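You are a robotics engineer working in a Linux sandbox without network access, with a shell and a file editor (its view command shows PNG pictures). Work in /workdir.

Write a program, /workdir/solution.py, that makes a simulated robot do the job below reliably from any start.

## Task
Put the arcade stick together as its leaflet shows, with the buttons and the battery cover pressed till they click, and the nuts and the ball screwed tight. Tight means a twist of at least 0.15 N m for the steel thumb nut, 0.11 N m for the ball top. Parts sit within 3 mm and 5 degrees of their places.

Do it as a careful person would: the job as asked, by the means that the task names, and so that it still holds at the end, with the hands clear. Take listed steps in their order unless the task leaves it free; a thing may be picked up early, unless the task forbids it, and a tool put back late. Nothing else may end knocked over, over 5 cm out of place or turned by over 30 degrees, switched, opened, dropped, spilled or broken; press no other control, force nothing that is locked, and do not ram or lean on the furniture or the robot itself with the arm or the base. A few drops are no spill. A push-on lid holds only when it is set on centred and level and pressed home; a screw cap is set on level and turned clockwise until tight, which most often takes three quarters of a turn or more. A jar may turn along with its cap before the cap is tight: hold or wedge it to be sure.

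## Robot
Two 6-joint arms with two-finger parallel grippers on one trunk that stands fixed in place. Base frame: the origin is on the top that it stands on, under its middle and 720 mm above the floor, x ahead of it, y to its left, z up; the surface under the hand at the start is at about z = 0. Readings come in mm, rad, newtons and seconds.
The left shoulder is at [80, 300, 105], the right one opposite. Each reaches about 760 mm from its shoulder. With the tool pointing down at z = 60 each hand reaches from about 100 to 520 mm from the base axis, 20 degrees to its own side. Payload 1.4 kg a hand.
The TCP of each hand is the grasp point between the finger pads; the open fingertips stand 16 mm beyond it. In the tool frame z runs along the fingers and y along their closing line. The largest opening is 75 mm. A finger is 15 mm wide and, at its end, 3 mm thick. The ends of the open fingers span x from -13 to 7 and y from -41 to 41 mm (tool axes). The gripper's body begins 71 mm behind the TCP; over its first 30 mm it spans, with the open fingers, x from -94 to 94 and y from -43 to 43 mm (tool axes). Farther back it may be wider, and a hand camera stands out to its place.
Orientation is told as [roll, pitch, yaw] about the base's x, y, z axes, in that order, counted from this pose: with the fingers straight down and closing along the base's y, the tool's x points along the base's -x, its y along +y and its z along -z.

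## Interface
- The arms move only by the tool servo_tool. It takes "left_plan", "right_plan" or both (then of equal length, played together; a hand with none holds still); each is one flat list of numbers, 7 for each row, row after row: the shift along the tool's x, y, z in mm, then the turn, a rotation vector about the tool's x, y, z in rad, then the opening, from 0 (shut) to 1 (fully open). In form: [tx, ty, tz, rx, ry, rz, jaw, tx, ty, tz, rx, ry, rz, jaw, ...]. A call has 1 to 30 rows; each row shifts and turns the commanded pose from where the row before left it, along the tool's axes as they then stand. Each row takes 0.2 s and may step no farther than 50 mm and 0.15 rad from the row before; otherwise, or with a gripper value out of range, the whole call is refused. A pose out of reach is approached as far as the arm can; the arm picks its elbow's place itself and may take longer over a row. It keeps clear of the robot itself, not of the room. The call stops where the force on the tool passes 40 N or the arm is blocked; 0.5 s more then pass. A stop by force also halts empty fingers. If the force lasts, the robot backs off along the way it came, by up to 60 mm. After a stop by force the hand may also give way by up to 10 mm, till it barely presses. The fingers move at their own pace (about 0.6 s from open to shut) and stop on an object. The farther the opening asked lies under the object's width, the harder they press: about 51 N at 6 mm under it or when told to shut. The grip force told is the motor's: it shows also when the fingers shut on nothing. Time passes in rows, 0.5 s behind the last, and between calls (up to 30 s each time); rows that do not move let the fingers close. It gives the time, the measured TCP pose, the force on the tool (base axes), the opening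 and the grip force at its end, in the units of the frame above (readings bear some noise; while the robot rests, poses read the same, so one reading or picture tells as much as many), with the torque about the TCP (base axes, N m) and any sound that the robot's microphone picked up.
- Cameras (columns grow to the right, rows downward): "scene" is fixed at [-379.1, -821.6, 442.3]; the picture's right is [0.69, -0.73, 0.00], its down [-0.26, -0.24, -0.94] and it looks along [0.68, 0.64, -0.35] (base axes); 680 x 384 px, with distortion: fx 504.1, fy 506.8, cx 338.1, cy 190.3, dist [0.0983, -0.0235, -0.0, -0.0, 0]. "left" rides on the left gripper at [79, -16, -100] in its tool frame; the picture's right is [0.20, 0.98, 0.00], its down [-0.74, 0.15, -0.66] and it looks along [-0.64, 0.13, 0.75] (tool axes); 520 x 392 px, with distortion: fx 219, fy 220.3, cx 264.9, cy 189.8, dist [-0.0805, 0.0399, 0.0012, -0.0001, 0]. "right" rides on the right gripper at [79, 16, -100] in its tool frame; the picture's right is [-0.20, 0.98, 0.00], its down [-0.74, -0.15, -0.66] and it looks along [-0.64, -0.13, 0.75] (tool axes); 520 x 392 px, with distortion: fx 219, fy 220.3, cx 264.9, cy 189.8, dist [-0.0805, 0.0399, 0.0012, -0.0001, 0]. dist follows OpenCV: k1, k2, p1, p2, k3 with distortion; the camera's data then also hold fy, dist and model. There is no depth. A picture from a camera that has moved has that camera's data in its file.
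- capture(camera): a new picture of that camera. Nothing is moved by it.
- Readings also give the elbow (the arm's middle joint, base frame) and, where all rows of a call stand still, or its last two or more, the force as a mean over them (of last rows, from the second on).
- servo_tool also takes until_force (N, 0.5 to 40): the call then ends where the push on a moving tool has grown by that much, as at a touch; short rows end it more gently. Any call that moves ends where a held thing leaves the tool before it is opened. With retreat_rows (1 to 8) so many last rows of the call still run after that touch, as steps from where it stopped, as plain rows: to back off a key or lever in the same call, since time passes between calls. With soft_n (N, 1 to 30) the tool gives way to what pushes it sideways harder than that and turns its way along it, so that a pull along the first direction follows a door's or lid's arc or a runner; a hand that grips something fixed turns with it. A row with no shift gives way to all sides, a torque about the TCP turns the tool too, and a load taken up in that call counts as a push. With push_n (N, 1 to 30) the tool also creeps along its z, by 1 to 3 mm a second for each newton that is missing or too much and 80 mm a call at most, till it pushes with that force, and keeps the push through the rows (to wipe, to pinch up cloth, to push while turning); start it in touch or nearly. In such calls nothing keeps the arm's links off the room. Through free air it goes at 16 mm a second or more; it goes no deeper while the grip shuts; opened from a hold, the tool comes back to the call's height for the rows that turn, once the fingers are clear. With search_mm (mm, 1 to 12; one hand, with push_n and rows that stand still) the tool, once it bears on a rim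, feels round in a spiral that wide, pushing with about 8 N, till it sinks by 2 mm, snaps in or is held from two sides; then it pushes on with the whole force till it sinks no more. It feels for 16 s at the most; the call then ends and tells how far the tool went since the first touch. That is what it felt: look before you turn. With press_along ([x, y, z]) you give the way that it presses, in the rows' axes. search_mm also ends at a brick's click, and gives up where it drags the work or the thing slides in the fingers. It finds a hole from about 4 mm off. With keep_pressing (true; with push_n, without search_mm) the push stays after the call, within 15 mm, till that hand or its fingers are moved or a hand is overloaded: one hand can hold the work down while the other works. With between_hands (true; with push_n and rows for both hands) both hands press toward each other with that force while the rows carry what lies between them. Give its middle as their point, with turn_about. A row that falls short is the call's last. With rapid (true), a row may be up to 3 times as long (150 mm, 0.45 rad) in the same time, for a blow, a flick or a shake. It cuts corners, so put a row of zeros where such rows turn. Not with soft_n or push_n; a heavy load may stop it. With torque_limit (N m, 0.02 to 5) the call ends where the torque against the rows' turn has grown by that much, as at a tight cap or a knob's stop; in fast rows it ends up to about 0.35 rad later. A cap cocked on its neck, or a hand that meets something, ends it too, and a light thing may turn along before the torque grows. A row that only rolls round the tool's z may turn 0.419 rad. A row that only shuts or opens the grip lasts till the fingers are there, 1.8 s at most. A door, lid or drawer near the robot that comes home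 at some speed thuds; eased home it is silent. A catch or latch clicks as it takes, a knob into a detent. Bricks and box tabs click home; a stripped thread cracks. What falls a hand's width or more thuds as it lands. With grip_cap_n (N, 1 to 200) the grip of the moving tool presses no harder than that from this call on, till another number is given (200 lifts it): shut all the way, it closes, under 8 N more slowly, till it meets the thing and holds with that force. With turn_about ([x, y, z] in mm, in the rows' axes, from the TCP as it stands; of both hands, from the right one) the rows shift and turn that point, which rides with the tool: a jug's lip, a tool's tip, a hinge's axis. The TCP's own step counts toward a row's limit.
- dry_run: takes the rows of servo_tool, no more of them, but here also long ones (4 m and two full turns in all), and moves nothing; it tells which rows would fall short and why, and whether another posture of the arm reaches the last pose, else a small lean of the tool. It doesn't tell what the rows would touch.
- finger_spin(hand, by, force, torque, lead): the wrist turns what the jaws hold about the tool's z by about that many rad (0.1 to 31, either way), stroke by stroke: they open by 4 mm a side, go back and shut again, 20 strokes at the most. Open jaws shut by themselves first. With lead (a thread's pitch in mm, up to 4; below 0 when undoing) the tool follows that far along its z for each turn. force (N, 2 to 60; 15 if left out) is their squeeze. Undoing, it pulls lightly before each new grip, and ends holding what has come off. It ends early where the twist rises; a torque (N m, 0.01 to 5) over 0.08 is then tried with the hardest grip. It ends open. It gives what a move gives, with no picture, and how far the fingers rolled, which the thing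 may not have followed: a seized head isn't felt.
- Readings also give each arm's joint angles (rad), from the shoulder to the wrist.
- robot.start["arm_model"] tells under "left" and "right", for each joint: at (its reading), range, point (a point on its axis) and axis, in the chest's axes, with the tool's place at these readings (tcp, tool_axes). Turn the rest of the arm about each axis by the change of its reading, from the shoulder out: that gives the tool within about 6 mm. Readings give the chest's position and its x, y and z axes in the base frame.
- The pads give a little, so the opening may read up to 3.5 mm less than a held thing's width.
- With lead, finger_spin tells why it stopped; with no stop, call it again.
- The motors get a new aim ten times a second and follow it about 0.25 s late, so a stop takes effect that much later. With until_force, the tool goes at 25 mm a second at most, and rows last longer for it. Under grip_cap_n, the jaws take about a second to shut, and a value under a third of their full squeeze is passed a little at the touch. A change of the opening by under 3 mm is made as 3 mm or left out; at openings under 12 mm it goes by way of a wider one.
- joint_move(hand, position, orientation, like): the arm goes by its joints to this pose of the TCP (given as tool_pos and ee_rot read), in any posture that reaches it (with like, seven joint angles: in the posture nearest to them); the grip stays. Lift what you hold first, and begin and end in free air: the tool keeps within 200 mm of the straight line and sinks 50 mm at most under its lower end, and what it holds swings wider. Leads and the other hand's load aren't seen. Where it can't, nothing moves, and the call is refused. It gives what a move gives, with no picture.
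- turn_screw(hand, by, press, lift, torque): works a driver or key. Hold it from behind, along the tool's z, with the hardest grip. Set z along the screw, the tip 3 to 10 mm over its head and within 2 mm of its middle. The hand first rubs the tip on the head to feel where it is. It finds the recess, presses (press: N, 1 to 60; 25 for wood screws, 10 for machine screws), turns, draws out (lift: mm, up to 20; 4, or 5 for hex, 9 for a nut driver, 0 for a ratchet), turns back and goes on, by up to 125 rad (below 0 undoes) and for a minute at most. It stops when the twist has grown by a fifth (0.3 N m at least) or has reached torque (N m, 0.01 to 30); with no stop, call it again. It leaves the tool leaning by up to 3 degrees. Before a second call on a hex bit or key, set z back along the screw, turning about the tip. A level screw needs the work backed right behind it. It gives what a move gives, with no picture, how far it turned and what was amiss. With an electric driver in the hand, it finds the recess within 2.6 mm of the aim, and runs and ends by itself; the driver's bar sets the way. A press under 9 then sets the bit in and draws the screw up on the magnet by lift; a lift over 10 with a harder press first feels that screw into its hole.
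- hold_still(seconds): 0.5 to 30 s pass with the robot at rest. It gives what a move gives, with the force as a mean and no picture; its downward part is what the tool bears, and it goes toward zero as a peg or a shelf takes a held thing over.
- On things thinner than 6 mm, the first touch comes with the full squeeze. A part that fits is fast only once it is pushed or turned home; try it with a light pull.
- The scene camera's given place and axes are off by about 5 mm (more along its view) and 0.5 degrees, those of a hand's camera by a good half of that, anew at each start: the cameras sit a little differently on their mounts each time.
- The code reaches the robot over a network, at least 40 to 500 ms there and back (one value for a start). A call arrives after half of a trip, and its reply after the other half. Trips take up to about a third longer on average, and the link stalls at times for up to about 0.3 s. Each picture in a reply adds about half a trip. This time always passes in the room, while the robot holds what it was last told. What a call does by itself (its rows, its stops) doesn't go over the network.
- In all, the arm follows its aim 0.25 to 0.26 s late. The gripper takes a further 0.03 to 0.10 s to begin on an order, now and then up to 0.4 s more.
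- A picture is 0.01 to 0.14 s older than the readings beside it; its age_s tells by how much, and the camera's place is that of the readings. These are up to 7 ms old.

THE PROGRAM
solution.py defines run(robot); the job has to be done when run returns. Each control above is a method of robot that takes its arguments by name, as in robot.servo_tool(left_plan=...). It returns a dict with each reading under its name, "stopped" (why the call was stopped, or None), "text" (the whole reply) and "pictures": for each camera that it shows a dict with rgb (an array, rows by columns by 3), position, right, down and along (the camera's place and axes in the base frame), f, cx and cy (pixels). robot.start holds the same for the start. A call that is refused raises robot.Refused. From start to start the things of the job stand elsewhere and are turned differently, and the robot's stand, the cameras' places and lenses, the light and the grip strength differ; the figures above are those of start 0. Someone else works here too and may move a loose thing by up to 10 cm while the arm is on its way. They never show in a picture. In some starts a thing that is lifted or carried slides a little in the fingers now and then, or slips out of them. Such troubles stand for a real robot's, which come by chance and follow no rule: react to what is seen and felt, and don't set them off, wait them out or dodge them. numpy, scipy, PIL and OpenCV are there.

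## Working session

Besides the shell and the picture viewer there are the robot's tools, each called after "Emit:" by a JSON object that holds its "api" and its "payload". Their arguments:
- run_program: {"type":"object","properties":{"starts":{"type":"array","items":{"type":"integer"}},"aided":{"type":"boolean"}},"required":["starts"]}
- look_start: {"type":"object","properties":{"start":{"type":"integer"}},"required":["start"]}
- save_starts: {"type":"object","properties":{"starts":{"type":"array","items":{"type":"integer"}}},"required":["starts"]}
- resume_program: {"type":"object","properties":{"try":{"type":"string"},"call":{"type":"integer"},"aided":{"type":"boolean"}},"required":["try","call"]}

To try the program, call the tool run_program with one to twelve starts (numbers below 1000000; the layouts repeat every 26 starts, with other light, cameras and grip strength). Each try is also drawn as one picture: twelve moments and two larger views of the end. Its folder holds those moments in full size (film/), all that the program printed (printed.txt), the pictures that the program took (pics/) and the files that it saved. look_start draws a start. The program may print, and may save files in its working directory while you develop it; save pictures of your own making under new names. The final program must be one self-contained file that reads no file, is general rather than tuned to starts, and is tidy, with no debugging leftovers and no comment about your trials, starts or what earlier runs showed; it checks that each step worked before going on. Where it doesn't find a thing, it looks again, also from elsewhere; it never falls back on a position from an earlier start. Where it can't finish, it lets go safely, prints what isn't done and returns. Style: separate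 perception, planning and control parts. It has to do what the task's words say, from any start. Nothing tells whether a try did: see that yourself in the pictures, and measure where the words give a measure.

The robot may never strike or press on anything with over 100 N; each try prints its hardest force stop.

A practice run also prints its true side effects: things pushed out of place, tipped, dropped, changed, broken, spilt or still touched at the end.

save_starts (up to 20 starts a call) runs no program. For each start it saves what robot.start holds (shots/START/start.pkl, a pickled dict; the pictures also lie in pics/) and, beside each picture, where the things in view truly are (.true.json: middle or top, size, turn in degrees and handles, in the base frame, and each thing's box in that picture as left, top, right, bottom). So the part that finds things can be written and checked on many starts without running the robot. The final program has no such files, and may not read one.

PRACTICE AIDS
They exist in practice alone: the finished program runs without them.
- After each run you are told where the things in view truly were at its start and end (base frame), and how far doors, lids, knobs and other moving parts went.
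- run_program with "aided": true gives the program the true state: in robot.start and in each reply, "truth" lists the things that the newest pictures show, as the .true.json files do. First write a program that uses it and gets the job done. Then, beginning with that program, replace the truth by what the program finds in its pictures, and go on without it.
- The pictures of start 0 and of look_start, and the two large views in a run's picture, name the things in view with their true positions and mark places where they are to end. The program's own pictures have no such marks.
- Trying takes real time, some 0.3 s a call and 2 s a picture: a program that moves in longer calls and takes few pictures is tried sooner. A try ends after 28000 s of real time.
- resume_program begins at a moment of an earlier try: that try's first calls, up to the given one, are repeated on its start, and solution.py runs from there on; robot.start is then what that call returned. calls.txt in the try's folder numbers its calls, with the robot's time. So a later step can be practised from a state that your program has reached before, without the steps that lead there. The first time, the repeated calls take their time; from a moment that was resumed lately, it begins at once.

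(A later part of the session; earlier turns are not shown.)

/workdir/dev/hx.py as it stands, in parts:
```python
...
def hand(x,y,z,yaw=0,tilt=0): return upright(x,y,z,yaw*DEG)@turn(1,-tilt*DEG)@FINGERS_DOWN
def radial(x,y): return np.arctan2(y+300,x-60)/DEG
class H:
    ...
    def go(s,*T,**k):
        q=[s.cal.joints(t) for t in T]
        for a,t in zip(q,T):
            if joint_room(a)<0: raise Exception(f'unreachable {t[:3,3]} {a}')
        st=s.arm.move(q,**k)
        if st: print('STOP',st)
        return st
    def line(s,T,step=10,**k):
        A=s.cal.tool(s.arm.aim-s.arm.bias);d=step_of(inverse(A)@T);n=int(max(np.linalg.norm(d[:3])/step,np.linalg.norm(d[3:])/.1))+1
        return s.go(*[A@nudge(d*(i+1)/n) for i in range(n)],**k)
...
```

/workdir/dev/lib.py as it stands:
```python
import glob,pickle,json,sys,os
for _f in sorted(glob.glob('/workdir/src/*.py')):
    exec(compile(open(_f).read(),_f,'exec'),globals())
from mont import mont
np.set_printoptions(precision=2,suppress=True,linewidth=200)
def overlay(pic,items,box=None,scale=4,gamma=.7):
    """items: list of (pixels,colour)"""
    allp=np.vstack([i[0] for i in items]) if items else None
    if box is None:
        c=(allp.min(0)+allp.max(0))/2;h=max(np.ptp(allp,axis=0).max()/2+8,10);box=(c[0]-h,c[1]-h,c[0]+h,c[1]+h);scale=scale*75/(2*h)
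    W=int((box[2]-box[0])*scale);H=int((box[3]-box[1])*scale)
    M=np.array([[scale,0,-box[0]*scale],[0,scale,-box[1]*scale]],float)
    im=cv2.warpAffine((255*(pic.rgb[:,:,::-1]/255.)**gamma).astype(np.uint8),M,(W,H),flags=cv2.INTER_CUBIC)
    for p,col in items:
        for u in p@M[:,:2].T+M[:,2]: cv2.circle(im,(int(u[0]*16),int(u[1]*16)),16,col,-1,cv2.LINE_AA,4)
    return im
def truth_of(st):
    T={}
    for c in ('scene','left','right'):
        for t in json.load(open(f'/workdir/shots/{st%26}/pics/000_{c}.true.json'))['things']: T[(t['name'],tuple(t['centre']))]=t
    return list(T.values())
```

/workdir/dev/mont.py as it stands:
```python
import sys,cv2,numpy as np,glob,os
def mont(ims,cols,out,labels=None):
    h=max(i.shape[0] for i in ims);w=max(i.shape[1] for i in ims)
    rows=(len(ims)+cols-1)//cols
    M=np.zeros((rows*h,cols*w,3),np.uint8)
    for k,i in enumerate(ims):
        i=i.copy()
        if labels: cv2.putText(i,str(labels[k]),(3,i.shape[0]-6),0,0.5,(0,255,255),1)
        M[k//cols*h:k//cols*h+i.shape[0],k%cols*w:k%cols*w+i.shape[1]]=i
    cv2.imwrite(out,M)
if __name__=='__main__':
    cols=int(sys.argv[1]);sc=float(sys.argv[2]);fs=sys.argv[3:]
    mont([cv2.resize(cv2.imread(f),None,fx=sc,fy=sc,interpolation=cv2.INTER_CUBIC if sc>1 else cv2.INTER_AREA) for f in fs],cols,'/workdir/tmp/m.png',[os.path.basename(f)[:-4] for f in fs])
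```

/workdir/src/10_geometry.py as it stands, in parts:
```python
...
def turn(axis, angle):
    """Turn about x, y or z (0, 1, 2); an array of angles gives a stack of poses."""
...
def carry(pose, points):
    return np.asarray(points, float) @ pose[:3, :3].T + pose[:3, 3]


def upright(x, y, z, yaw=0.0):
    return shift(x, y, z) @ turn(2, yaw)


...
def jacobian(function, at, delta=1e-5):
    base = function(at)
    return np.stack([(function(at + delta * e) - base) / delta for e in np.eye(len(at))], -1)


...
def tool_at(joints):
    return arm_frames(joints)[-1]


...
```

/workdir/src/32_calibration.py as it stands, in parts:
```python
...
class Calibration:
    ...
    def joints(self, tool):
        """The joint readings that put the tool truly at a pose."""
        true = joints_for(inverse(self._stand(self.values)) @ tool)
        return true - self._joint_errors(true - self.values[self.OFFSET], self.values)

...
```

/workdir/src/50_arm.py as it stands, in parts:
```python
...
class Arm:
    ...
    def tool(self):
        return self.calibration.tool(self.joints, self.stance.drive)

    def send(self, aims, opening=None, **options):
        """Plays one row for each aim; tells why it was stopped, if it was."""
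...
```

Emit:
{"api": "run_program", "payload": {"starts": [7], "aided": true}}

```text
start 7: the program ran to its end; ended at 152 s after 94 calls; force stops 0; side effects: none; picture: runs/011_start7/film.png
truly, at the start (base frame, mm): arcade stick case middle [296.0, -213.0, 32.0], turned -95.0 degrees; joystick unit middle [467.0, -208.0, 38.0], turned 20.0 degrees; shaft sleeve middle [421.0, 0.0, 17.0], turned -91.0 degrees; dust washer middle [217.0, -23.0, 6.0], turned -94.0 degrees; battery pack middle [197.0, -503.0, 17.0], turned -63.0 degrees; battery cover middle [264.0, -426.0, 7.0], turned -91.0 degrees; white arcade button middle [499.0, -491.0, 14.0], turned -79.0 degrees; white arcade button middle [360.0, -533.0, 14.0], turned -99.0 degrees; red arcade button middle [317.0, -388.0, 14.0], turned -90.0 degrees; yellow arcade button middle [400.0, -463.0, 14.0], turned -87.0 degrees; green arcade button middle [449.0, -329.0, 14.0], turned -68.0 degrees; blue arcade button middle [322.0, -443.0, 14.0], turned -73.0 degrees; orange arcade button middle [437.0, -395.0, 14.0], turned -81.0 degrees; purple arcade button middle [379.0, -411.0, 14.0], turned -81.0 degrees; steel thumb nut middle [288.0, 60.0, 5.0], turned -89.0 degrees; steel thumb nut middle [478.0, 6.0, 5.0], turned -65.0 degrees
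truly, at the end (base frame, mm): arcade stick case middle [296.0, -213.0, 32.0], turned -95.0 degrees; joystick unit middle [467.0, -208.0, 38.0], turned 20.0 degrees; shaft sleeve middle [421.0, 0.0, 17.0], turned -91.0 degrees; dust washer middle [217.0, -23.0, 6.0], turned -94.0 degrees; battery pack middle [197.0, -503.0, 17.0], turned -63.0 degrees; battery cover middle [264.0, -426.0, 7.0], turned -91.0 degrees; white arcade button middle [499.0, -491.0, 14.0], turned -79.0 degrees; white arcade button middle [360.0, -533.0, 14.0], turned -99.0 degrees; red arcade button middle [317.0, -388.0, 14.0], turned -90.0 degrees; yellow arcade button middle [301.0, -265.0, 45.0], turned -52.0 degrees; green arcade button middle [449.0, -329.0, 14.0], turned -68.0 degrees; blue arcade button middle [244.0, -208.0, 45.0], turned -15.0 degrees; purple arcade button middle [242.0, -307.0, 53.0], turned -63.0 degrees; steel thumb nut middle [288.0, 60.0, 5.0], turned -89.0 degrees; steel thumb nut middle [478.0, 6.0, 5.0], turned -65.0 degrees; ball top middle [491.0, -82.0, 16.0], turned -82.0 degrees
0.07] [-0.48 -0.48  1.99] 86 0.92
over part [-0.93 -0.44  5.52] tilt 0.2 yaw 42.7 F [0.6 0.1 0.6] w 24.2 []
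over part [-1.68 -0.14  6.06] tilt 0.1 yaw 43.1 F [-0.9 -0.2 -0.1] w 24.2 []
  inhand [-0.3  -0.69 36.06] d [0.11 0.54 0.05] [ 0.37 -0.21 -0.14] 86 0.85
0 part [-1.71 -0.19  3.65] tilt 0.5 yaw 43.1 F [0.5 0.3 0.5] w 24.2 []
-5 part [-2.07  0.19 -0.66] tilt 0.2 yaw 43.2 F [1.8 0.4 0.4] w 24.2 []
-10 part [-0.38 -0.87 -4.38] tilt 0.4 yaw 43.1 F [ 0.5 -0.3  3.3] w 24.2 []
-16 part [ -0.67  -0.3  -10.6 ] tilt 0.3 yaw 43.1 F [-0.4 -0.8  0.3] w 24.2 []
-25 part [ -0.58  -0.25 -16.86] tilt 0.4 yaw 43.1 F [ 0.7 -0.6  5.7] w 24.2 []
-35 part [ -0.27  -0.41 -18.37] tilt 0.5 yaw 43.2 F [ 1.  -0.5 12.2] w 24.2 ['heard: snap']
-45 part [  0.95  -0.06 -19.01] tilt 0.6 yaw 42.9 F [ 2.   1.  22.1] w 24.2 []
-55 part [  0.87  -2.14 -20.95] tilt 0.6 yaw 43.0 F [ 0.6 -0.5 25.1] w 24.2 []
eased part [  0.65  -0.02 -17.27] tilt 0.9 yaw 42.9 F [ 2.1 -0.6  1.7] w 24.2 []
  TRUE yellow arcade button [51.37  9.51] [30.0, 59.0] tilt 0 yaw -52.0 case [296.0, -213.0, 32.0]
purple button seen [-0.77 -0.61 -0.44  0.02 -0.01 -0.  ] 111 0.76
at tcp [ 357.51 -419.15   33.28] F [-2.4  1.7 -0.6] M [-0.02 -0.05  0.02] w 40.2 0.0 t 113.4 []
  err [ 1.98  0.94  0.52  0.12  0.34 -0.01]
shut tcp [ 358.05 -419.63   33.3 ] F [-0.4  0.6  0. ] M [-0.02  0.01  0.01] w 24.2 51.1 t 114.5 []
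  inhand [-2.11 -0.41 35.35] d [ 0.07 -1.06 -0.  ] [-0.72 -0.41  2.05] 82 0.90
over part [-3.65  0.2   6.27] tilt 0.1 yaw 32.0 F [ 0.2 -0.3  0.1] w 24.2 []
over part [-2.49 -0.8   6.12] tilt 0.1 yaw 31.9 F [ 1.5 -0.3 -0.2] w 24.2 []
  inhand [-1.97 -0.85 35.38] d [0.43 0.41 0.02] [ 0.14 -0.44  0.03] 79 0.75
0 part [-2.16  1.39  2.83] tilt 0.4 yaw 31.9 F [ 0.2 -0.3  0.5] w 24.2 []
-5 part [-2.5   1.22 -0.91] tilt 0.4 yaw 32.0 F [-0.2 -0.6  0.3] w 24.2 []
-10 part [-2.75  1.44 -2.52] tilt 0.5 yaw 32.0 F [ 0.7 -1.1  6.2] w 24.2 []
-16 part [-2.74  1.37 -2.87] tilt 0.6 yaw 32.0 F [ 0.5 -0.2 12.8] w 24.2 []
back part [-2.8   1.26 -2.41] tilt 0.4 yaw 32.0 F [-1.   0.7  2.2] w 24.2 []
search part [-3.33  1.68 -2.62] tilt 2.6 yaw 32.3 F [-2.9  0.3  7. ] w 24.2 ['the right tool went since the first touch: [1.0, 1.7, 0.5]']
None [-0.03 -0.03  0.03 -0.02 -0.03 -0.03]
still part [-3.38  1.55 -2.68] tilt 2.6 yaw 32.4 F [-2.7 -0.5  6.3] w 24.2 []
eased part [-4.26  1.76 -1.9 ] tilt 4.4 yaw 33.0 F [-2.  -2.5  4. ] w 24.2 []
  TRUE purple arcade button [ 98.35 -45.6 ] [29.0, 76.0] tilt 29 yaw -63.0 case [296.0, -213.0, 32.0]
```

```bash
cd /workdir && cat $(ls -d runs/* | tail -1)/printed.txt | cut -c1-420
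```

```text
off [ 0.02 -0.29  0.73  3.39  3.83 -0.01] seat [ 0.25 -0.56 -1.38] [-0.53 -0.01 -0.18] stand -4.07 [-0.11 -0.6 ] case [ 280.99 -221.7 ] -96.24 views 7 8
blue button seen [-0.49 -0.77 -0.54  0.01 -0.01  0.  ] 112 0.76
at tcp [ 301.81 -452.72   32.71] F [ 0.8 -0.7  0.5] M [ 0.01 -0.01 -0.05] w 39.8 0.1 t 41.8 []
  err [-0.97 -0.3   1.09  0.01 -0.05  0.09]
shut tcp [ 302.1  -451.76   33.5 ] F [ 0.5 -0.5  0.7] M [ 0.03 -0.03 -0.04] w 24.2 50.8 t 42.8 []
  inhand [-0.55 -0.43 35.31] d [ 0.08 -1.48  0.06] [-1.24 -0.43  1.81] 84 0.94
over part [ 0.09 -0.24  6.81] tilt 0.2 yaw 80.7 F [ 0.1  0.  -0.1] w 24.2 []
over part [ 0.09 -0.76  6.46] tilt 0.2 yaw 80.5 F [-0.1  0.4 -0.5] w 24.2 []
  inhand [ 0.03 -0.42 34.78] d [-0.04  0.74  0.  ] [ 0.58  0.   -0.53] 85 0.86
0 part [ 0.01 -1.59  3.38] tilt 0.8 yaw 80.6 F [0.3 0.  1.1] w 24.2 []
-5 part [-0.16 -0.92 -0.95] tilt 0.5 yaw 80.5 F [-0.2 -0.2  1.7] w 24.2 []
-10 part [-0.47  0.23 -4.82] tilt 0.1 yaw 80.4 F [-0.4  0.1  0. ] w 24.2 []
-16 part [ -0.98  -0.5  -11.8 ] tilt 0.3 yaw 80.6 F [0.6 0.  0.5] w 24.2 []
-25 part [ -0.56  -0.61 -16.76] tilt 0.3 yaw 80.6 F [-0.1 -0.5  4.4] w 24.2 []
-35 part [ -0.23  -0.45 -18.32] tilt 0.2 yaw 80.6 F [ 0.1  0.7 15.4] w 24.2 ['heard: snap']
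-45 part [  0.77   0.04 -18.98] tilt 0.2 yaw 80.4 F [ 1.7  1.3 22.7] w 24.2 []
-55 part [  1.42  -1.69 -20.83] tilt 0.2 yaw 80.4 F [ 1.2  0.  28.7] w 24.2 []
eased part [ -0.02  -0.02 -17.25] tilt 0.7 yaw 80.6 F [2.8 1.5 2.7] w 24.2 []
  TRUE blue arcade button [ -0.45 -52.24] [30.0, 59.0] tilt 0 yaw -15.0 case [296.0, -213.0, 32.0]
yellow button seen [-0.2  -0.2  -0.6   0.03 -0.02 -0.  ] 112 0.77
at tcp [ 380.2  -471.89   34.15] F [-2.1  0.9 -1.1] M [-0.01 -0.02  0.01] w 40.2 0.0 t 78.3 []
  err [ 0.13  1.99 -0.35  0.19  0.14 -0.12]
shut tcp [ 379.91 -472.47   34.21] F [-1.   0.8  0.6] M [ 0.02 -0.03 -0.02] w 24.2 50.8 t 79.3 []
  inhand [-0.67 -0.48 36.2 ] d [ 0.14 -1.26  0.07] [-0.48 -0.48  1.99] 86 0.92
over part [-0.93 -0.44  5.52] tilt 0.2 yaw 42.7 F [0.6 0.1 0.6] w 24.2 []
over part [-1.68 -0.14  6.06] tilt 0.1 yaw 43.1 F [-0.9 -0.2 -0.1] w 24.2 []
  inhand [-0.3  -0.69 36.06] d [0.11 0.54 0.05] [ 0.37 -0.21 -0.14] 86 0.85
0 part [-1.71 -0.19  3.65] tilt 0.5 yaw 43.1 F [0.5 0.3 0.5] w 24.2 []
-5 part [-2.07  0.19 -0.66] tilt 0.2 yaw 43.2 F [1.8 0.4 0.4] w 24.2 []
-10 part [-0.38 -0.87 -4.38] tilt 0.4 yaw 43.1 F [ 0.5 -0.3  3.3] w 24.2 []
-16 part [ -0.67  -0.3  -10.6 ] tilt 0.3 yaw 43.1 F [-0.4 -0.8  0.3] w 24.2 []
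-25 part [ -0.58  -0.25 -16.86] tilt 0.4 yaw 43.1 F [ 0.7 -0.6  5.7] w 24.2 []
-35 part [ -0.27  -0.41 -18.37] tilt 0.5 yaw 43.2 F [ 1.  -0.5 12.2] w 24.2 ['heard: snap']
-45 part [  0.95  -0.06 -19.01] tilt 0.6 yaw 42.9 F [ 2.   1.  22.1] w 24.2 []
-55 part [  0.87  -2.14 -20.95] tilt 0.6 yaw 43.0 F [ 0.6 -0.5 25.1] w 24.2 []
eased part [  0.65  -0.02 -17.27] tilt 0.9 yaw 42.9 F [ 2.1 -0.6  1.7] w 24.2 []
  TRUE yellow arcade button [51.37  9.51] [30.0, 59.0] tilt 0 yaw -52.0 case [296.0, -213.0, 32.0]
purple button seen [-0.77 -0.61 -0.44  0.02 -0.01 -0.  ] 111 0.76
at tcp [ 357.51 -419.15   33.28] F [-2.4  1.7 -0.6] M [-0.02 -0.05  0.02] w 40.2 0.0 t 113.4 []
  err [ 1.98  0.94  0.52  0.12  0.34 -0.01]
shut tcp [ 358.05 -419.63   33.3 ] F [-0.4  0.6  0. ] M [-0.02  0.01  0.01] w 24.2 51.1 t 114.5 []
  inhand [-2.11 -0.41 35.35] d [ 0.07 -1.06 -0.  ] [-0.72 -0.41  2.05] 82 0.90
over part [-3.65  0.2   6.27] tilt 0.1 yaw 32.0 F [ 0.2 -0.3  0.1] w 24.2 []
over part [-2.49 -0.8   6.12] tilt 0.1 yaw 31.9 F [ 1.5 -0.3 -0.2] w 24.2 []
  inhand [-1.97 -0.85 35.38] d [0.43 0.41 0.02] [ 0.14 -0.44  0.03] 79 0.75
0 part [-2.16  1.39  2.83] tilt 0.4 yaw 31.9 F [ 0.2 -0.3  0.5] w 24.2 []
-5 part [-2.5   1.22 -0.91] tilt 0.4 yaw 32.0 F [-0.2 -0.6  0.3] w 24.2 []
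-10 part [-2.75  1.44 -2.52] tilt 0.5 yaw 32.0 F [ 0.7 -1.1  6.2] w 24.2 []
-16 part [-2.74  1.37 -2.87] tilt 0.6 yaw 32.0 F [ 0.5 -0.2 12.8] w 24.2 []
back part [-2.8   1.26 -2.41] tilt 0.4 yaw 32.0 F [-1.   0.7  2.2] w 24.2 []
search part [-3.33  1.68 -2.62] tilt 2.6 yaw 32.3 F [-2.9  0.3  7. ] w 24.2 ['the right tool went since the first touch: [1.0, 1.7, 0.5]']
None [-0.03 -0.03  0.03 -0.02 -0.03 -0.03]
still part [-3.38  1.55 -2.68] tilt 2.6 yaw 32.4 F [-2.7 -0.5  6.3] w 24.2 []
eased part [-4.26  1.76 -1.9 ] tilt 4.4 yaw 33.0 F [-2.  -2.5  4. ] w 24.2 []
  TRUE purple arcade button [ 98.35 -45.6 ] [29.0, 76.0] tilt 29 yaw -63.0 case [296.0, -213.0, 32.0]
```

```bash
cd /workdir
cat > solution.py <<'E'
import sys
sys.path.insert(0,'/workdir/dev')
from hx import *
def run(robot):
    h=H(robot);arm=h.arm;rec=[]
    p=arm.tool[:3,3]
    h.go(hand(p[0],p[1],p[2]+60,0,10),hand(280,-350,180,0,10),opening=0)
    c=[t for t in h.truth if 'case' in t['name']][0];C=upright(*c['centre'][:2],46,c['yaw']*DEG)
    def log(tag,goal): rec.append((tag,goal,arm.aim.copy(),arm.joints.copy(),arm.bias.copy(),arm.force.copy(),np.array(arm.reply['right_wrist_torque'])))
    rng=np.random.default_rng(2);DB=arm.DEAD_BAND
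    def dith(scale,n,sign=np.ones(6)): return [sign*DB*scale*(1-i/n)*(-1)**i for i in range(n+1)]
    for k in range(8):
        P=np.array([290,-220,105])+rng.uniform(-50,50,3)*[1,2,0];yaw=radial(*P[:2])+rng.uniform(-40,40)
        Q=lambda dz:h.cal.joints(hand(P[0],P[1],P[2]+dz,yaw))
        h.go(hand(*P+[0,0,20],yaw));h.go(hand(*P,yaw),settle=True);log('settle0',Q(0))
        h.go(hand(*P,yaw),settle=True);log('settle1',Q(0))
        b=arm.bias;sg=np.sign(Q(-1)-Q(0))*[0,1,1,1,0,0]
        def reset(): arm.send([Q(5)+b]+[Q(0)+b+s for s in arm.DITHER]);log('reset',Q(0))
        arm.send([Q(-z)+b for z in np.linspace(1.5,9,6)]);log('plain',Q(-9));reset()
        arm.send([Q(-z)+b+sg*DB*.8 for z in np.linspace(1.5,9,6)]);log('ff',Q(-9));reset()
        arm.send([Q(-z)+b+d for z,d in zip(np.linspace(1,9,8),[DB*1.5*s for s in (1,-1,1,-1,1,-.8,.5,0)])]);log('dith1.5',Q(-9));reset()
        arm.send([Q(-z)+b+d+sg*DB*.4 for z,d in zip(np.linspace(1,9,8),[DB*1.0*s for s in (1,-1,1,-1,1,-1,.6,0)])]);log('dith1',Q(-9))
        arm.send([Q(10)+b+rng.uniform(-.03,.03,6)]*2+[Q(0)+b+d for d in dith(2.5,10)]);log('small',Q(0))
        arm.send([Q(10)+b+rng.uniform(-.03,.03,6)]*2+[Q(0)+b+d for d in dith(3.5,16)]);log('long',Q(0))
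    p=carry(C,[-40,-10,0]);yaw=radial(*p[:2])
    for dy in (0,60):
        h.go(hand(p[0],p[1],90,yaw+dy),settle=True)
        for z in (70,60,50,40,30,25):
            h.line(hand(p[0],p[1],z,yaw+dy),step=3);log('press',None)
        h.line(hand(p[0],p[1],45,yaw+dy),step=3)
        for d in ((4,0),(0,4),(-4,0),(0,-4)): h.line(hand(p[0]+d[0],p[1]+d[1],45,yaw+dy+d[0]),step=3);log('press',None)
        h.line(hand(p[0],p[1],90,yaw+dy))
    pickle.dump(rec,open('rec.pkl','wb'))
E
cat > dev/t7.py <<'E'
from lib import *
for f in sys.argv[1:]:
    R=pickle.load(open(f+'/rec.pkl','rb'));print(f)
    for tag in dict.fromkeys(r[0] for r in R):
        if tag=='press': continue
        E=[];Q=[]
        for t,g,a,q,b,F,M in R:
            if t==tag:
                d=tool_at(q)[:3,3]-tool_at(g)[:3,3];E.append(turn(2,-g[0])[:3,:3]@d);Q.append((q-g)*1e3)
        E=np.array(E);print('%-8s'%tag,'mean',E.mean(0),'sd',E.std(0),'lat rms %.2f max %.2f'%(np.sqrt((E[:,:2]**2).sum(1).mean()),np.hypot(*E[:,:2].T).max()),'q',np.mean(Q,0).round(1),np.std(Q,0).round(1))
    print('bias',np.array([r[4] for r in R if r[0]=='settle1']).T*1e3)
    A=[];B=[]
    for t,g,a,q,b,F,M in R:
        T=tool_at(q);J=jacobian(lambda x:np.r_[(tool_at(x)[:3,3]-T[:3,3])/1000,Rotation.from_matrix(tool_at(x)[:3,:3]@T[:3,:3].T).as_rotvec()],q)
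        A.append(a-q);B.append(-J.T@np.r_[F,M])
    A=np.array(A);B=np.array(B)
    for j in range(6):
        c=np.polyfit(A[:,j],B[:,j],1);print(j,'k %.1f off %.3f res %.3f range'%(c[0],c[1],np.std(B[:,j]-np.polyval(c,A[:,j]))),A[:,j].min().round(3),A[:,j].max().round(3))
E
```

```text
(no output)
```

Emit:
{"api": "run_program", "payload": {"starts": [8,13,3], "aided": true}}

```text
start 8: the program crashed; ended at 31 s after 13 calls; force stops 0; side effects: none; picture: runs/012_start8/film.png
truly, at the start (base frame, mm): arcade stick case middle [345.0, -192.0, 32.0], turned -89.0 degrees; joystick unit middle [482.0, -175.0, 38.0], turned -3.0 degrees; shaft sleeve middle [401.0, -1.0, 17.0], turned -101.0 degrees; dust washer middle [217.0, 3.0, 6.0], turned -58.0 degrees; battery pack middle [165.0, -391.0, 17.0], turned -124.0 degrees; battery cover middle [241.0, -442.0, 7.0], turned -115.0 degrees; white arcade button middle [367.0, -525.0, 14.0], turned -117.0 degrees; white arcade button middle [295.0, -517.0, 14.0], turned -65.0 degrees; red arcade button middle [328.0, -394.0, 14.0], turned -81.0 degrees; yellow arcade button middle [408.0, -448.0, 14.0], turned -88.0 degrees; green arcade button middle [388.0, -366.0, 14.0], turned -99.0 degrees; blue arcade button middle [313.0, -455.0, 14.0], turned -74.0 degrees; orange arcade button middle [488.0, -350.0, 14.0], turned -59.0 degrees; purple arcade button middle [504.0, -471.0, 14.0], turned -108.0 degrees; steel thumb nut middle [357.0, 51.0, 5.0], turned -101.0 degrees; steel thumb nut middle [467.0, 40.0, 5.0], turned -101.0 degrees
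truly, at the end (base frame, mm): arcade stick case middle [345.0, -192.0, 32.0], turned -89.0 degrees; joystick unit middle [482.0, -175.0, 38.0], turned -3.0 degrees; shaft sleeve middle [401.0, -1.0, 17.0], turned -101.0 degrees; dust washer middle [217.0, 3.0, 6.0], turned -58.0 degrees; battery pack middle [165.0, -391.0, 17.0], turned -124.0 degrees; battery cover middle [241.0, -442.0, 7.0], turned -115.0 degrees; white arcade button middle [367.0, -525.0, 14.0], turned -117.0 degrees; white arcade button middle [295.0, -517.0, 14.0], turned -65.0 degrees; red arcade button middle [328.0, -394.0, 14.0], turned -81.0 degrees; yellow arcade button middle [408.0, -448.0, 14.0], turned -88.0 degrees; green arcade button middle [388.0, -366.0, 14.0], turned -99.0 degrees; blue arcade button middle [313.0, -455.0, 14.0], turned -74.0 degrees; orange arcade button middle [488.0, -350.0, 14.0], turned -59.0 degrees; purple arcade button middle [504.0, -471.0, 14.0], turned -108.0 degrees; steel thumb nut middle [357.0, 51.0, 5.0], turned -101.0 degrees; steel thumb nut middle [467.0, 40.0, 5.0], turned -101.0 degrees
Traceback (most recent call last):
  File "solution.py", line 24, in run
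    arm.send([Q(10)+b+rng.uniform(-.03,.03,6)]*2+[Q(0)+b+d for d in dith(3.5,16)]);log('long',Q(0))
    ~~~~~~~~^^^^^^^^^^^^^^^^^^^^^^^^^^^^^^^^^^^^^^^^^^^^^^^^^^^^^^^^^^^^^^^^^^^^^^
  File "/workdir/src/50_arm.py", line 36, in send
    self._take(self.robot.servo_tool(right_plan=rows.round(6).ravel().tolist(), **options))
               ~~~~~~~~~~~~~~~~~~~~~^^^^^^^^^^^^^^^^^^^^^^^^^^^^^^^^^^^^^^^^^^^^^^^^^^^^^^
Refused: row 4 steps farther than a row can; nothing moved

start 13: the program crashed; ended at 27 s after 13 calls; force stops 0; side effects: none; picture: runs/012_start13/film.png
truly, at the start (base frame, mm): arcade stick case middle [335.0, -155.0, 32.0], turned -90.0 degrees; joystick unit middle [486.0, -133.0, 38.0], turned 3.0 degrees; shaft sleeve middle [496.0, -13.0, 17.0], turned -75.0 degrees; dust washer middle [195.0, 40.0, 6.0], turned -115.0 degrees; battery pack middle [248.0, -454.0, 17.0], turned -109.0 degrees; battery cover middle [182.0, -280.0, 7.0], turned -116.0 degrees; white arcade button middle [274.0, -352.0, 14.0], turned -103.0 degrees; white arcade button middle [303.0, -429.0, 14.0], turned -80.0 degrees; red arcade button middle [332.0, -341.0, 14.0], turned -68.0 degrees; yellow arcade button middle [410.0, -405.0, 14.0], turned -95.0 degrees; green arcade button middle [490.0, -231.0, 14.0], turned -70.0 degrees; blue arcade button middle [399.0, -345.0, 14.0], turned -71.0 degrees; orange arcade button middle [475.0, -327.0, 14.0], turned -88.0 degrees; purple arcade button middle [485.0, -404.0, 14.0], turned -99.0 degrees; steel thumb nut middle [390.0, 101.0, 5.0], turned -109.0 degrees; ball top middle [480.0, 43.0, 16.0], turned -91.0 degrees
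truly, at the end (base frame, mm): arcade stick case middle [335.0, -155.0, 32.0], turned -90.0 degrees; joystick unit middle [486.0, -133.0, 38.0], turned 3.0 degrees; shaft sleeve middle [496.0, -13.0, 17.0], turned -75.0 degrees; dust washer middle [195.0, 40.0, 6.0], turned -115.0 degrees; battery pack middle [248.0, -454.0, 17.0], turned -109.0 degrees; battery cover middle [182.0, -280.0, 7.0], turned -116.0 degrees; white arcade button middle [274.0, -352.0, 14.0], turned -103.0 degrees; white arcade button middle [303.0, -429.0, 14.0], turned -80.0 degrees; red arcade button middle [332.0, -341.0, 14.0], turned -68.0 degrees; yellow arcade button middle [410.0, -405.0, 14.0], turned -95.0 degrees; green arcade button middle [490.0, -231.0, 14.0], turned -70.0 degrees; blue arcade button middle [399.0, -345.0, 14.0], turned -71.0 degrees; orange arcade button middle [475.0, -327.0, 14.0], turned -88.0 degrees; purple arcade button middle [485.0, -404.0, 14.0], turned -99.0 degrees; steel thumb nut middle [390.0, 101.0, 5.0], turned -109.0 degrees; ball top middle [480.0, 43.0, 16.0], turned -91.0 degrees
Traceback (most recent call last):
  File "solution.py", line 24, in run
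    arm.send([Q(10)+b+rng.uniform(-.03,.03,6)]*2+[Q(0)+b+d for d in dith(3.5,16)]);log('long',Q(0))
    ~~~~~~~~^^^^^^^^^^^^^^^^^^^^^^^^^^^^^^^^^^^^^^^^^^^^^^^^^^^^^^^^^^^^^^^^^^^^^^
  File "/workdir/src/50_arm.py", line 36, in send
    self._take(self.robot.servo_tool(right_plan=rows.round(6).ravel().tolist(), **options))
               ~~~~~~~~~~~~~~~~~~~~~^^^^^^^^^^^^^^^^^^^^^^^^^^^^^^^^^^^^^^^^^^^^^^^^^^^^^^
Refused: row 4 steps farther than a row can; nothing moved

start 3: the program crashed; ended at 29 s after 13 calls; force stops 0; side effects: none; picture: runs/012_start3/film.png
truly, at the start (base frame, mm): arcade stick case middle [272.0, -206.0, 32.0], turned -99.0 degrees; joystick unit middle [440.0, -150.0, 38.0], turned 1.0 degrees; shaft sleeve middle [224.0, -13.0, 17.0], turned -78.0 degrees; dust washer middle [107.0, -83.0, 6.0], turned -61.0 degrees; battery pack middle [132.0, -405.0, 17.0], turned -74.0 degrees; battery cover middle [213.0, -453.0, 7.0], turned -104.0 degrees; white arcade button middle [288.0, -505.0, 14.0], turned -122.0 degrees; white arcade button middle [443.0, -414.0, 14.0], turned -52.0 degrees; red arcade button middle [288.0, -392.0, 14.0], turned -95.0 degrees; yellow arcade button middle [360.0, -451.0, 14.0], turned -94.0 degrees; green arcade button middle [359.0, -388.0, 14.0], turned -89.0 degrees; blue arcade button middle [297.0, -447.0, 14.0], turned -105.0 degrees; orange arcade button middle [427.0, -332.0, 14.0], turned -104.0 degrees; purple arcade button middle [450.0, -476.0, 14.0], turned -81.0 degrees; steel thumb nut middle [231.0, 62.0, 5.0], turned -112.0 degrees; steel thumb nut middle [289.0, 62.0, 5.0], turned -74.0 degrees
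truly, at the end (base frame, mm): arcade stick case middle [272.0, -206.0, 32.0], turned -99.0 degrees; joystick unit middle [440.0, -150.0, 38.0], turned 1.0 degrees; shaft sleeve middle [224.0, -13.0, 17.0], turned -78.0 degrees; dust washer middle [107.0, -83.0, 6.0], turned -61.0 degrees; battery pack middle [132.0, -405.0, 17.0], turned -74.0 degrees; battery cover middle [213.0, -453.0, 7.0], turned -104.0 degrees; white arcade button middle [288.0, -505.0, 14.0], turned -122.0 degrees; white arcade button middle [443.0, -414.0, 14.0], turned -52.0 degrees; red arcade button middle [288.0, -392.0, 14.0], turned -95.0 degrees; yellow arcade button middle [360.0, -451.0, 14.0], turned -94.0 degrees; green arcade button middle [359.0, -388.0, 14.0], turned -89.0 degrees; blue arcade button middle [297.0, -447.0, 14.0], turned -105.0 degrees; orange arcade button middle [427.0, -332.0, 14.0], turned -104.0 degrees; purple arcade button middle [450.0, -476.0, 14.0], turned -81.0 degrees; steel thumb nut middle [231.0, 62.0, 5.0], turned -112.0 degrees; steel thumb nut middle [289.0, 62.0, 5.0], turned -74.0 degrees
Traceback (most recent call last):
  File "solution.py", line 24, in run
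    arm.send([Q(10)+b+rng.uniform(-.03,.03,6)]*2+[Q(0)+b+d for d in dith(3.5,16)]);log('long',Q(0))
    ~~~~~~~~^^^^^^^^^^^^^^^^^^^^^^^^^^^^^^^^^^^^^^^^^^^^^^^^^^^^^^^^^^^^^^^^^^^^^^
  File "/workdir/src/50_arm.py", line 36, in send
    self._take(self.robot.servo_tool(right_plan=rows.round(6).ravel().tolist(), **options))
               ~~~~~~~~~~~~~~~~~~~~~^^^^^^^^^^^^^^^^^^^^^^^^^^^^^^^^^^^^^^^^^^^^^^^^^^^^^^
Refused: row 4 steps farther than a row can; nothing moved
```

```bash
cd /workdir/dev && python3 t7.py $(ls -d /workdir/runs/* | tail -3)
```

```text
Traceback (most recent call last):
  File "/workdir/dev/t7.py", line 3, in <module>
    R=pickle.load(open(f+'/rec.pkl','rb'));print(f)
                  ~~~~^^^^^^^^^^^^^^^^^^^
FileNotFoundError: [Errno 2] No such file or directory: '/workdir/runs/012_start13/rec.pkl'
```

```bash
cd /workdir && sed -i 's/dith(3.5,16)/dith(3.0,14,np.array([1,1,-1,1,1,1]))/; s/dith(2.5,10)/dith(2.2,10)/' solution.py
```

```text
(no output)
```

Emit:
{"api": "run_program", "payload": {"starts": [8,3], "aided": true}}

```text
start 8: the program ran to its end; ended at 307 s after 123 calls; force stops 0; side effects: none; picture: runs/013_start8/film.png
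truly, at the start (base frame, mm): arcade stick case middle [345.0, -192.0, 32.0], turned -89.0 degrees; joystick unit middle [482.0, -175.0, 38.0], turned -3.0 degrees; shaft sleeve middle [401.0, -1.0, 17.0], turned -101.0 degrees; dust washer middle [217.0, 3.0, 6.0], turned -58.0 degrees; battery pack middle [165.0, -391.0, 17.0], turned -124.0 degrees; battery cover middle [241.0, -442.0, 7.0], turned -115.0 degrees; white arcade button middle [367.0, -525.0, 14.0], turned -117.0 degrees; white arcade button middle [295.0, -517.0, 14.0], turned -65.0 degrees; red arcade button middle [328.0, -394.0, 14.0], turned -81.0 degrees; yellow arcade button middle [408.0, -448.0, 14.0], turned -88.0 degrees; green arcade button middle [388.0, -366.0, 14.0], turned -99.0 degrees; blue arcade button middle [313.0, -455.0, 14.0], turned -74.0 degrees; orange arcade button middle [488.0, -350.0, 14.0], turned -59.0 degrees; purple arcade button middle [504.0, -471.0, 14.0], turned -108.0 degrees; steel thumb nut middle [357.0, 51.0, 5.0], turned -101.0 degrees; steel thumb nut middle [467.0, 40.0, 5.0], turned -101.0 degrees
truly, at the end (base frame, mm): arcade stick case middle [345.0, -192.0, 32.0], turned -89.0 degrees; joystick unit middle [482.0, -175.0, 38.0], turned -3.0 degrees; shaft sleeve middle [401.0, -1.0, 17.0], turned -101.0 degrees; dust washer middle [217.0, 3.0, 6.0], turned -58.0 degrees; battery pack middle [165.0, -391.0, 17.0], turned -124.0 degrees; battery cover middle [241.0, -442.0, 7.0], turned -115.0 degrees; white arcade button middle [367.0, -525.0, 14.0], turned -117.0 degrees; white arcade button middle [295.0, -517.0, 14.0], turned -65.0 degrees; red arcade button middle [328.0, -394.0, 14.0], turned -81.0 degrees; yellow arcade button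 middle [408.0, -448.0, 14.0], turned -88.0 degrees; green arcade button middle [388.0, -366.0, 14.0], turned -99.0 degrees; blue arcade button middle [313.0, -455.0, 14.0], turned -74.0 degrees; purple arcade button middle [504.0, -471.0, 14.0], turned -108.0 degrees; steel thumb nut middle [357.0, 51.0, 5.0], turned -101.0 degrees; steel thumb nut middle [467.0, 40.0, 5.0], turned -101.0 degrees; ball top middle [482.0, -44.0, 16.0], turned -71.0 degrees

start 3: the program ran to its end; ended at 288 s after 123 calls; force stops 0; side effects: none; picture: runs/013_start3/film.png
truly, at the start (base frame, mm): arcade stick case middle [272.0, -206.0, 32.0], turned -99.0 degrees; joystick unit middle [440.0, -150.0, 38.0], turned 1.0 degrees; shaft sleeve middle [224.0, -13.0, 17.0], turned -78.0 degrees; dust washer middle [107.0, -83.0, 6.0], turned -61.0 degrees; battery pack middle [132.0, -405.0, 17.0], turned -74.0 degrees; battery cover middle [213.0, -453.0, 7.0], turned -104.0 degrees; white arcade button middle [288.0, -505.0, 14.0], turned -122.0 degrees; white arcade button middle [443.0, -414.0, 14.0], turned -52.0 degrees; red arcade button middle [288.0, -392.0, 14.0], turned -95.0 degrees; yellow arcade button middle [360.0, -451.0, 14.0], turned -94.0 degrees; green arcade button middle [359.0, -388.0, 14.0], turned -89.0 degrees; blue arcade button middle [297.0, -447.0, 14.0], turned -105.0 degrees; orange arcade button middle [427.0, -332.0, 14.0], turned -104.0 degrees; purple arcade button middle [450.0, -476.0, 14.0], turned -81.0 degrees; steel thumb nut middle [231.0, 62.0, 5.0], turned -112.0 degrees; steel thumb nut middle [289.0, 62.0, 5.0], turned -74.0 degrees
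truly, at the end (base frame, mm): arcade stick case middle [272.0, -206.0, 32.0], turned -99.0 degrees; joystick unit middle [440.0, -150.0, 38.0], turned 1.0 degrees; shaft sleeve middle [224.0, -13.0, 17.0], turned -78.0 degrees; dust washer middle [107.0, -83.0, 6.0], turned -61.0 degrees; battery pack middle [132.0, -405.0, 17.0], turned -74.0 degrees; battery cover middle [213.0, -453.0, 7.0], turned -104.0 degrees; white arcade button middle [288.0, -505.0, 14.0], turned -122.0 degrees; white arcade button middle [443.0, -414.0, 14.0], turned -52.0 degrees; red arcade button middle [288.0, -392.0, 14.0], turned -95.0 degrees; yellow arcade button middle [360.0, -451.0, 14.0], turned -94.0 degrees; green arcade button middle [359.0, -388.0, 14.0], turned -89.0 degrees; blue arcade button middle [297.0, -447.0, 14.0], turned -105.0 degrees; orange arcade button middle [427.0, -332.0, 14.0], turned -104.0 degrees; purple arcade button middle [450.0, -476.0, 14.0], turned -81.0 degrees; steel thumb nut middle [231.0, 62.0, 5.0], turned -112.0 degrees; steel thumb nut middle [289.0, 62.0, 5.0], turned -74.0 degrees
```

```bash
cd /workdir/dev && python3 t7.py $(ls -d /workdir/runs/* | tail -2)
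```

```text
/workdir/runs/013_start3
settle0  mean [-0.5  -0.64  0.18] sd [1.08 0.92 0.96] lat rms 1.63 max 2.29 q [-2.3  0.1 -0.4  2.5  0.6 -1.5] [3.6 4.2 4.8 1.8 0.8 3.4]
settle1  mean [0.75 0.25 0.07] sd [1.23 0.88 0.98] lat rms 1.71 max 2.32 q [ 1.7  1.3 -2.  -0.9  0.4  0.1] [4.  5.  5.8 1.6 1.8 4.1]
plain    mean [ 0.56 -0.04  2.73] sd [1.07 0.57 1.92] lat rms 1.34 max 1.92 q [ 0.5 -2.  -9.5  8.3  0.6  0.1] [2.2 4.2 5.4 2.6 1.6 2.6]
reset    mean [ 0.47 -0.11  0.21] sd [1.22 0.77 0.88] lat rms 1.52 max 3.59 q [-0.1 -0.  -1.2 -0.7  0.3  0.2] [3.3 3.2 5.  3.  1.7 3.2]
ff       mean [ 1.01 -0.27  0.51] sd [0.67 0.74 1.04] lat rms 1.45 max 1.94 q [-0.2  0.3 -2.8 -1.1  0.9 -0.2] [2.8 2.  4.9 4.5 1.  3.2]
dith1.5  mean [1.49 0.27 2.77] sd [1.19 0.96 0.62] lat rms 2.15 max 2.98 q [  1.3  -0.9 -11.2   6.2   0.2   1.7] [4.2 4.7 5.9 2.3 1.6 5.1]
dith1    mean [0.85 0.05 1.19] sd [1.56 1.02 0.56] lat rms 2.04 max 3.18 q [ 0.3  2.1 -7.1  4.3 -0.   0.7] [3.5 3.5 4.5 2.8 2.3 3.5]
small    mean [ 0.46 -0.06  0.65] sd [1.36 0.93 1.12] lat rms 1.71 max 3.47 q [-0.4  0.1 -2.9  1.2 -0.4  0.4] [2.8 4.6 7.8 3.  1.7 2.9]
long     mean [ 0.31 -0.44  0.33] sd [1.35 0.59 0.81] lat rms 1.57 max 2.93 q [-1.5  0.3 -1.8  0.7  0.4  0.6] [1.4 2.7 5.9 3.  1.6 2.9]
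bias [[-2.9  -4.76 -0.27  3.51  2.52  2.59  1.21  2.84]
 [-1.59  2.6  -3.45  0.47 -1.34 -4.58 -3.33 -6.7 ]
 [-0.01 -6.14  3.59 -4.75  0.78  7.08  8.14 11.57]
 [-0.2  -0.76 -2.63 -0.55 -4.68 -5.72 -7.31 -7.66]
 [-2.34 -1.36 -2.34 -1.33 -2.01 -3.52 -4.09 -5.19]
 [-1.98 -3.25  0.08  3.32  1.6   5.02  3.41  7.12]]
0 k 15.5 off -0.041 res 0.183 range -0.012 0.007
1 k 80.5 off 0.144 res 0.451 range -0.01 0.066
2 k 63.9 off -0.274 res 0.522 range -0.009 0.085
3 k 7.2 off 0.118 res 0.238 range -0.132 0.007
4 k 13.7 off 0.030 res 0.104 range -0.021 0.002
5 k 1.9 off -0.004 res 0.041 range -0.021 0.022
/workdir/runs/013_start8
settle0  mean [-0.38 -0.03 -0.23] sd [0.45 0.65 0.9 ] lat rms 0.88 max 1.31 q [ 0.1 -0.1  1.   0.5  0.2 -0.2] [3.  1.3 3.2 3.4 2.7 3. ]
settle1  mean [ 0.16  0.13 -0.07] sd [0.78 0.42 0.64] lat rms 0.91 max 1.35 q [ 0.4  0.6 -0.2 -0.4 -0.3  0. ] [1.8 3.5 4.2 2.1 1.  2.3]
plain    mean [-0.34  0.2   2.83] sd [0.66 0.5  1.28] lat rms 0.92 max 1.51 q [ 0.6 -2.6 -8.4 10.8 -0.5 -0. ] [2.1 3.4 4.1 3.  0.9 2. ]
reset    mean [-0.3  -0.13 -0.32] sd [0.73 0.64 0.78] lat rms 1.02 max 1.91 q [-0.2 -0.5  1.8 -0.7  0.4 -0.5] [2.3 2.6 3.8 2.3 1.5 2.5]
ff       mean [0.13 0.06 0.37] sd [0.57 0.38 0.9 ] lat rms 0.70 max 1.33 q [ 0.7  0.7 -2.   1.8  0.7 -0.2] [1.5 2.4 3.8 3.1 1.2 1.7]
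dith1.5  mean [-0.05  0.22  2.18] sd [0.93 0.61 1.02] lat rms 1.14 max 1.87 q [ 1.1 -3.  -6.1  7.   0.1 -0.7] [2.2 2.5 4.9 2.3 2.6 2.7]
dith1    mean [0.09 0.16 1.04] sd [1.1  0.79 1.02] lat rms 1.37 max 2.09 q [ 0.8  1.5 -5.3  5.5  0.2 -0.5] [3.1 1.4 4.2 4.4 1.5 2.7]
small    mean [-0.29  0.12 -0.12] sd [0.96 0.66 0.9 ] lat rms 1.20 max 1.64 q [ 0.7  0.5  0.2  1.   0.1 -0.7] [2.  2.4 4.2 1.5 1.  3.6]
long     mean [-0.02  0.09 -0.3 ] sd [0.52 0.5  0.69] lat rms 0.73 max 1.01 q [ 0.4  0.1  1.1 -1.1 -0.4 -1.4] [2.6 1.4 3.2 1.9 1.9 2.9]
bias [[-2.13  0.54 -2.45 -3.84 -2.04 -2.65 -3.65 -2.53]
 [-4.45 -4.83 -5.58 -3.1  -5.01 -5.08 -5.6  -2.53]
 [ 5.71  1.78 -1.65  1.25  2.57 -1.1  -1.22 -3.83]
 [-4.11 -1.12  3.39 -0.15 -1.08 -0.75 -0.09 -0.59]
 [-0.29  1.69  1.17 -0.85  1.1   1.95 -1.14  0.68]
 [-1.36  1.42 -1.94 -1.62  0.79 -0.59 -2.34  0.84]]
0 k 31.1 off 0.064 res 0.170 range -0.017 0.003
1 k 79.3 off 0.251 res 0.488 range -0.01 0.061
2 k 75.8 off -0.069 res 0.448 range -0.01 0.058
3 k 4.7 off 0.029 res 0.251 range -0.096 0.005
4 k 14.2 off -0.004 res 0.103 range -0.019 0.014
5 k 4.5 off -0.004 res 0.040 range -0.022 0.013
```

```bash
cd /workdir
cat > solution.py <<'E'
import sys
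sys.path.insert(0,'/workdir/dev')
from hx import *
def run(robot):
    h=H(robot);arm=h.arm;rec=[]
    p=arm.tool[:3,3]
    h.go(hand(p[0],p[1],p[2]+60,0,10),hand(280,-350,180,0,10),opening=0)
    def log(tag,goal): rec.append((tag,goal,arm.aim.copy(),arm.joints.copy(),arm.bias.copy(),arm.force.copy(),np.array(arm.reply['right_wrist_torque'])))
    rng=np.random.default_rng(2);DB=arm.DEAD_BAND
    for k in range(3):
        P=np.array([290,-220,105])+rng.uniform(-50,50,3)*[1,2,0];yaw=radial(*P[:2])+rng.uniform(-40,40)
        Q=lambda dz:h.cal.joints(hand(P[0],P[1],P[2]+dz,yaw))
        h.go(hand(*P+[0,0,20],yaw));sg=np.sign(Q(-1)-Q(0));sg[[0,4,5]]=1
        for name,n,back in (('fast',1,.04),('mid',3,.04),('slow',8,.04)):
            for i in range(4):
                a=Q(0)+sg*DB;arm.send([a-sg*back]*3+[a-sg*back*(1-(j+1)/n) for j in range(n)]);log(name,Q(0))
            arm.send([arm.aim]*5);log(name+'wait',Q(0))
        for i in range(8): arm.send([arm.aim+sg*.002]);log('creep',Q(0))
        for i in range(6): arm.send([arm.aim+sg*.008]);log('step8',Q(0))
        for i in range(6): arm.send([arm.aim+sg*.018,arm.aim+sg*.002]);log('pulse',Q(0))
    pickle.dump(rec,open('rec.pkl','wb'))
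E
cat > dev/t8.py <<'E'
from lib import *
np.set_printoptions(precision=1)
R=pickle.load(open(sys.argv[1]+'/rec.pkl','rb'));n=len(R)//3
for i in range(n): print('%-9s'%R[i][0],*[' '.join('%5.1f'%x for x in (r[2]-r[3])*1e3)+' |' for r in R[i::n]])
E
```

```text
(no output)
```

Emit:
{"api": "run_program", "payload": {"starts": [3], "aided": true}}

```text
start 3: the program ran to its end; ended at 149 s after 109 calls; force stops 0; side effects: none; picture: runs/014_start3/film.png
truly, at the start (base frame, mm): arcade stick case middle [272.0, -206.0, 32.0], turned -99.0 degrees; joystick unit middle [440.0, -150.0, 38.0], turned 1.0 degrees; shaft sleeve middle [224.0, -13.0, 17.0], turned -78.0 degrees; dust washer middle [107.0, -83.0, 6.0], turned -61.0 degrees; battery pack middle [132.0, -405.0, 17.0], turned -74.0 degrees; battery cover middle [213.0, -453.0, 7.0], turned -104.0 degrees; white arcade button middle [288.0, -505.0, 14.0], turned -122.0 degrees; white arcade button middle [443.0, -414.0, 14.0], turned -52.0 degrees; red arcade button middle [288.0, -392.0, 14.0], turned -95.0 degrees; yellow arcade button middle [360.0, -451.0, 14.0], turned -94.0 degrees; green arcade button middle [359.0, -388.0, 14.0], turned -89.0 degrees; blue arcade button middle [297.0, -447.0, 14.0], turned -105.0 degrees; orange arcade button middle [427.0, -332.0, 14.0], turned -104.0 degrees; purple arcade button middle [450.0, -476.0, 14.0], turned -81.0 degrees; steel thumb nut middle [231.0, 62.0, 5.0], turned -112.0 degrees; steel thumb nut middle [289.0, 62.0, 5.0], turned -74.0 degrees
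truly, at the end (base frame, mm): arcade stick case middle [272.0, -206.0, 32.0], turned -99.0 degrees; joystick unit middle [440.0, -150.0, 38.0], turned 1.0 degrees; shaft sleeve middle [224.0, -13.0, 17.0], turned -78.0 degrees; dust washer middle [107.0, -83.0, 6.0], turned -61.0 degrees; battery pack middle [132.0, -405.0, 17.0], turned -74.0 degrees; battery cover middle [213.0, -453.0, 7.0], turned -104.0 degrees; white arcade button middle [288.0, -505.0, 14.0], turned -122.0 degrees; white arcade button middle [443.0, -414.0, 14.0], turned -52.0 degrees; red arcade button middle [288.0, -392.0, 14.0], turned -95.0 degrees; yellow arcade button middle [360.0, -451.0, 14.0], turned -94.0 degrees; green arcade button middle [359.0, -388.0, 14.0], turned -89.0 degrees; blue arcade button middle [297.0, -447.0, 14.0], turned -105.0 degrees; orange arcade button middle [427.0, -332.0, 14.0], turned -104.0 degrees; purple arcade button middle [450.0, -476.0, 14.0], turned -81.0 degrees; steel thumb nut middle [231.0, 62.0, 5.0], turned -112.0 degrees; steel thumb nut middle [289.0, 62.0, 5.0], turned -74.0 degrees
```

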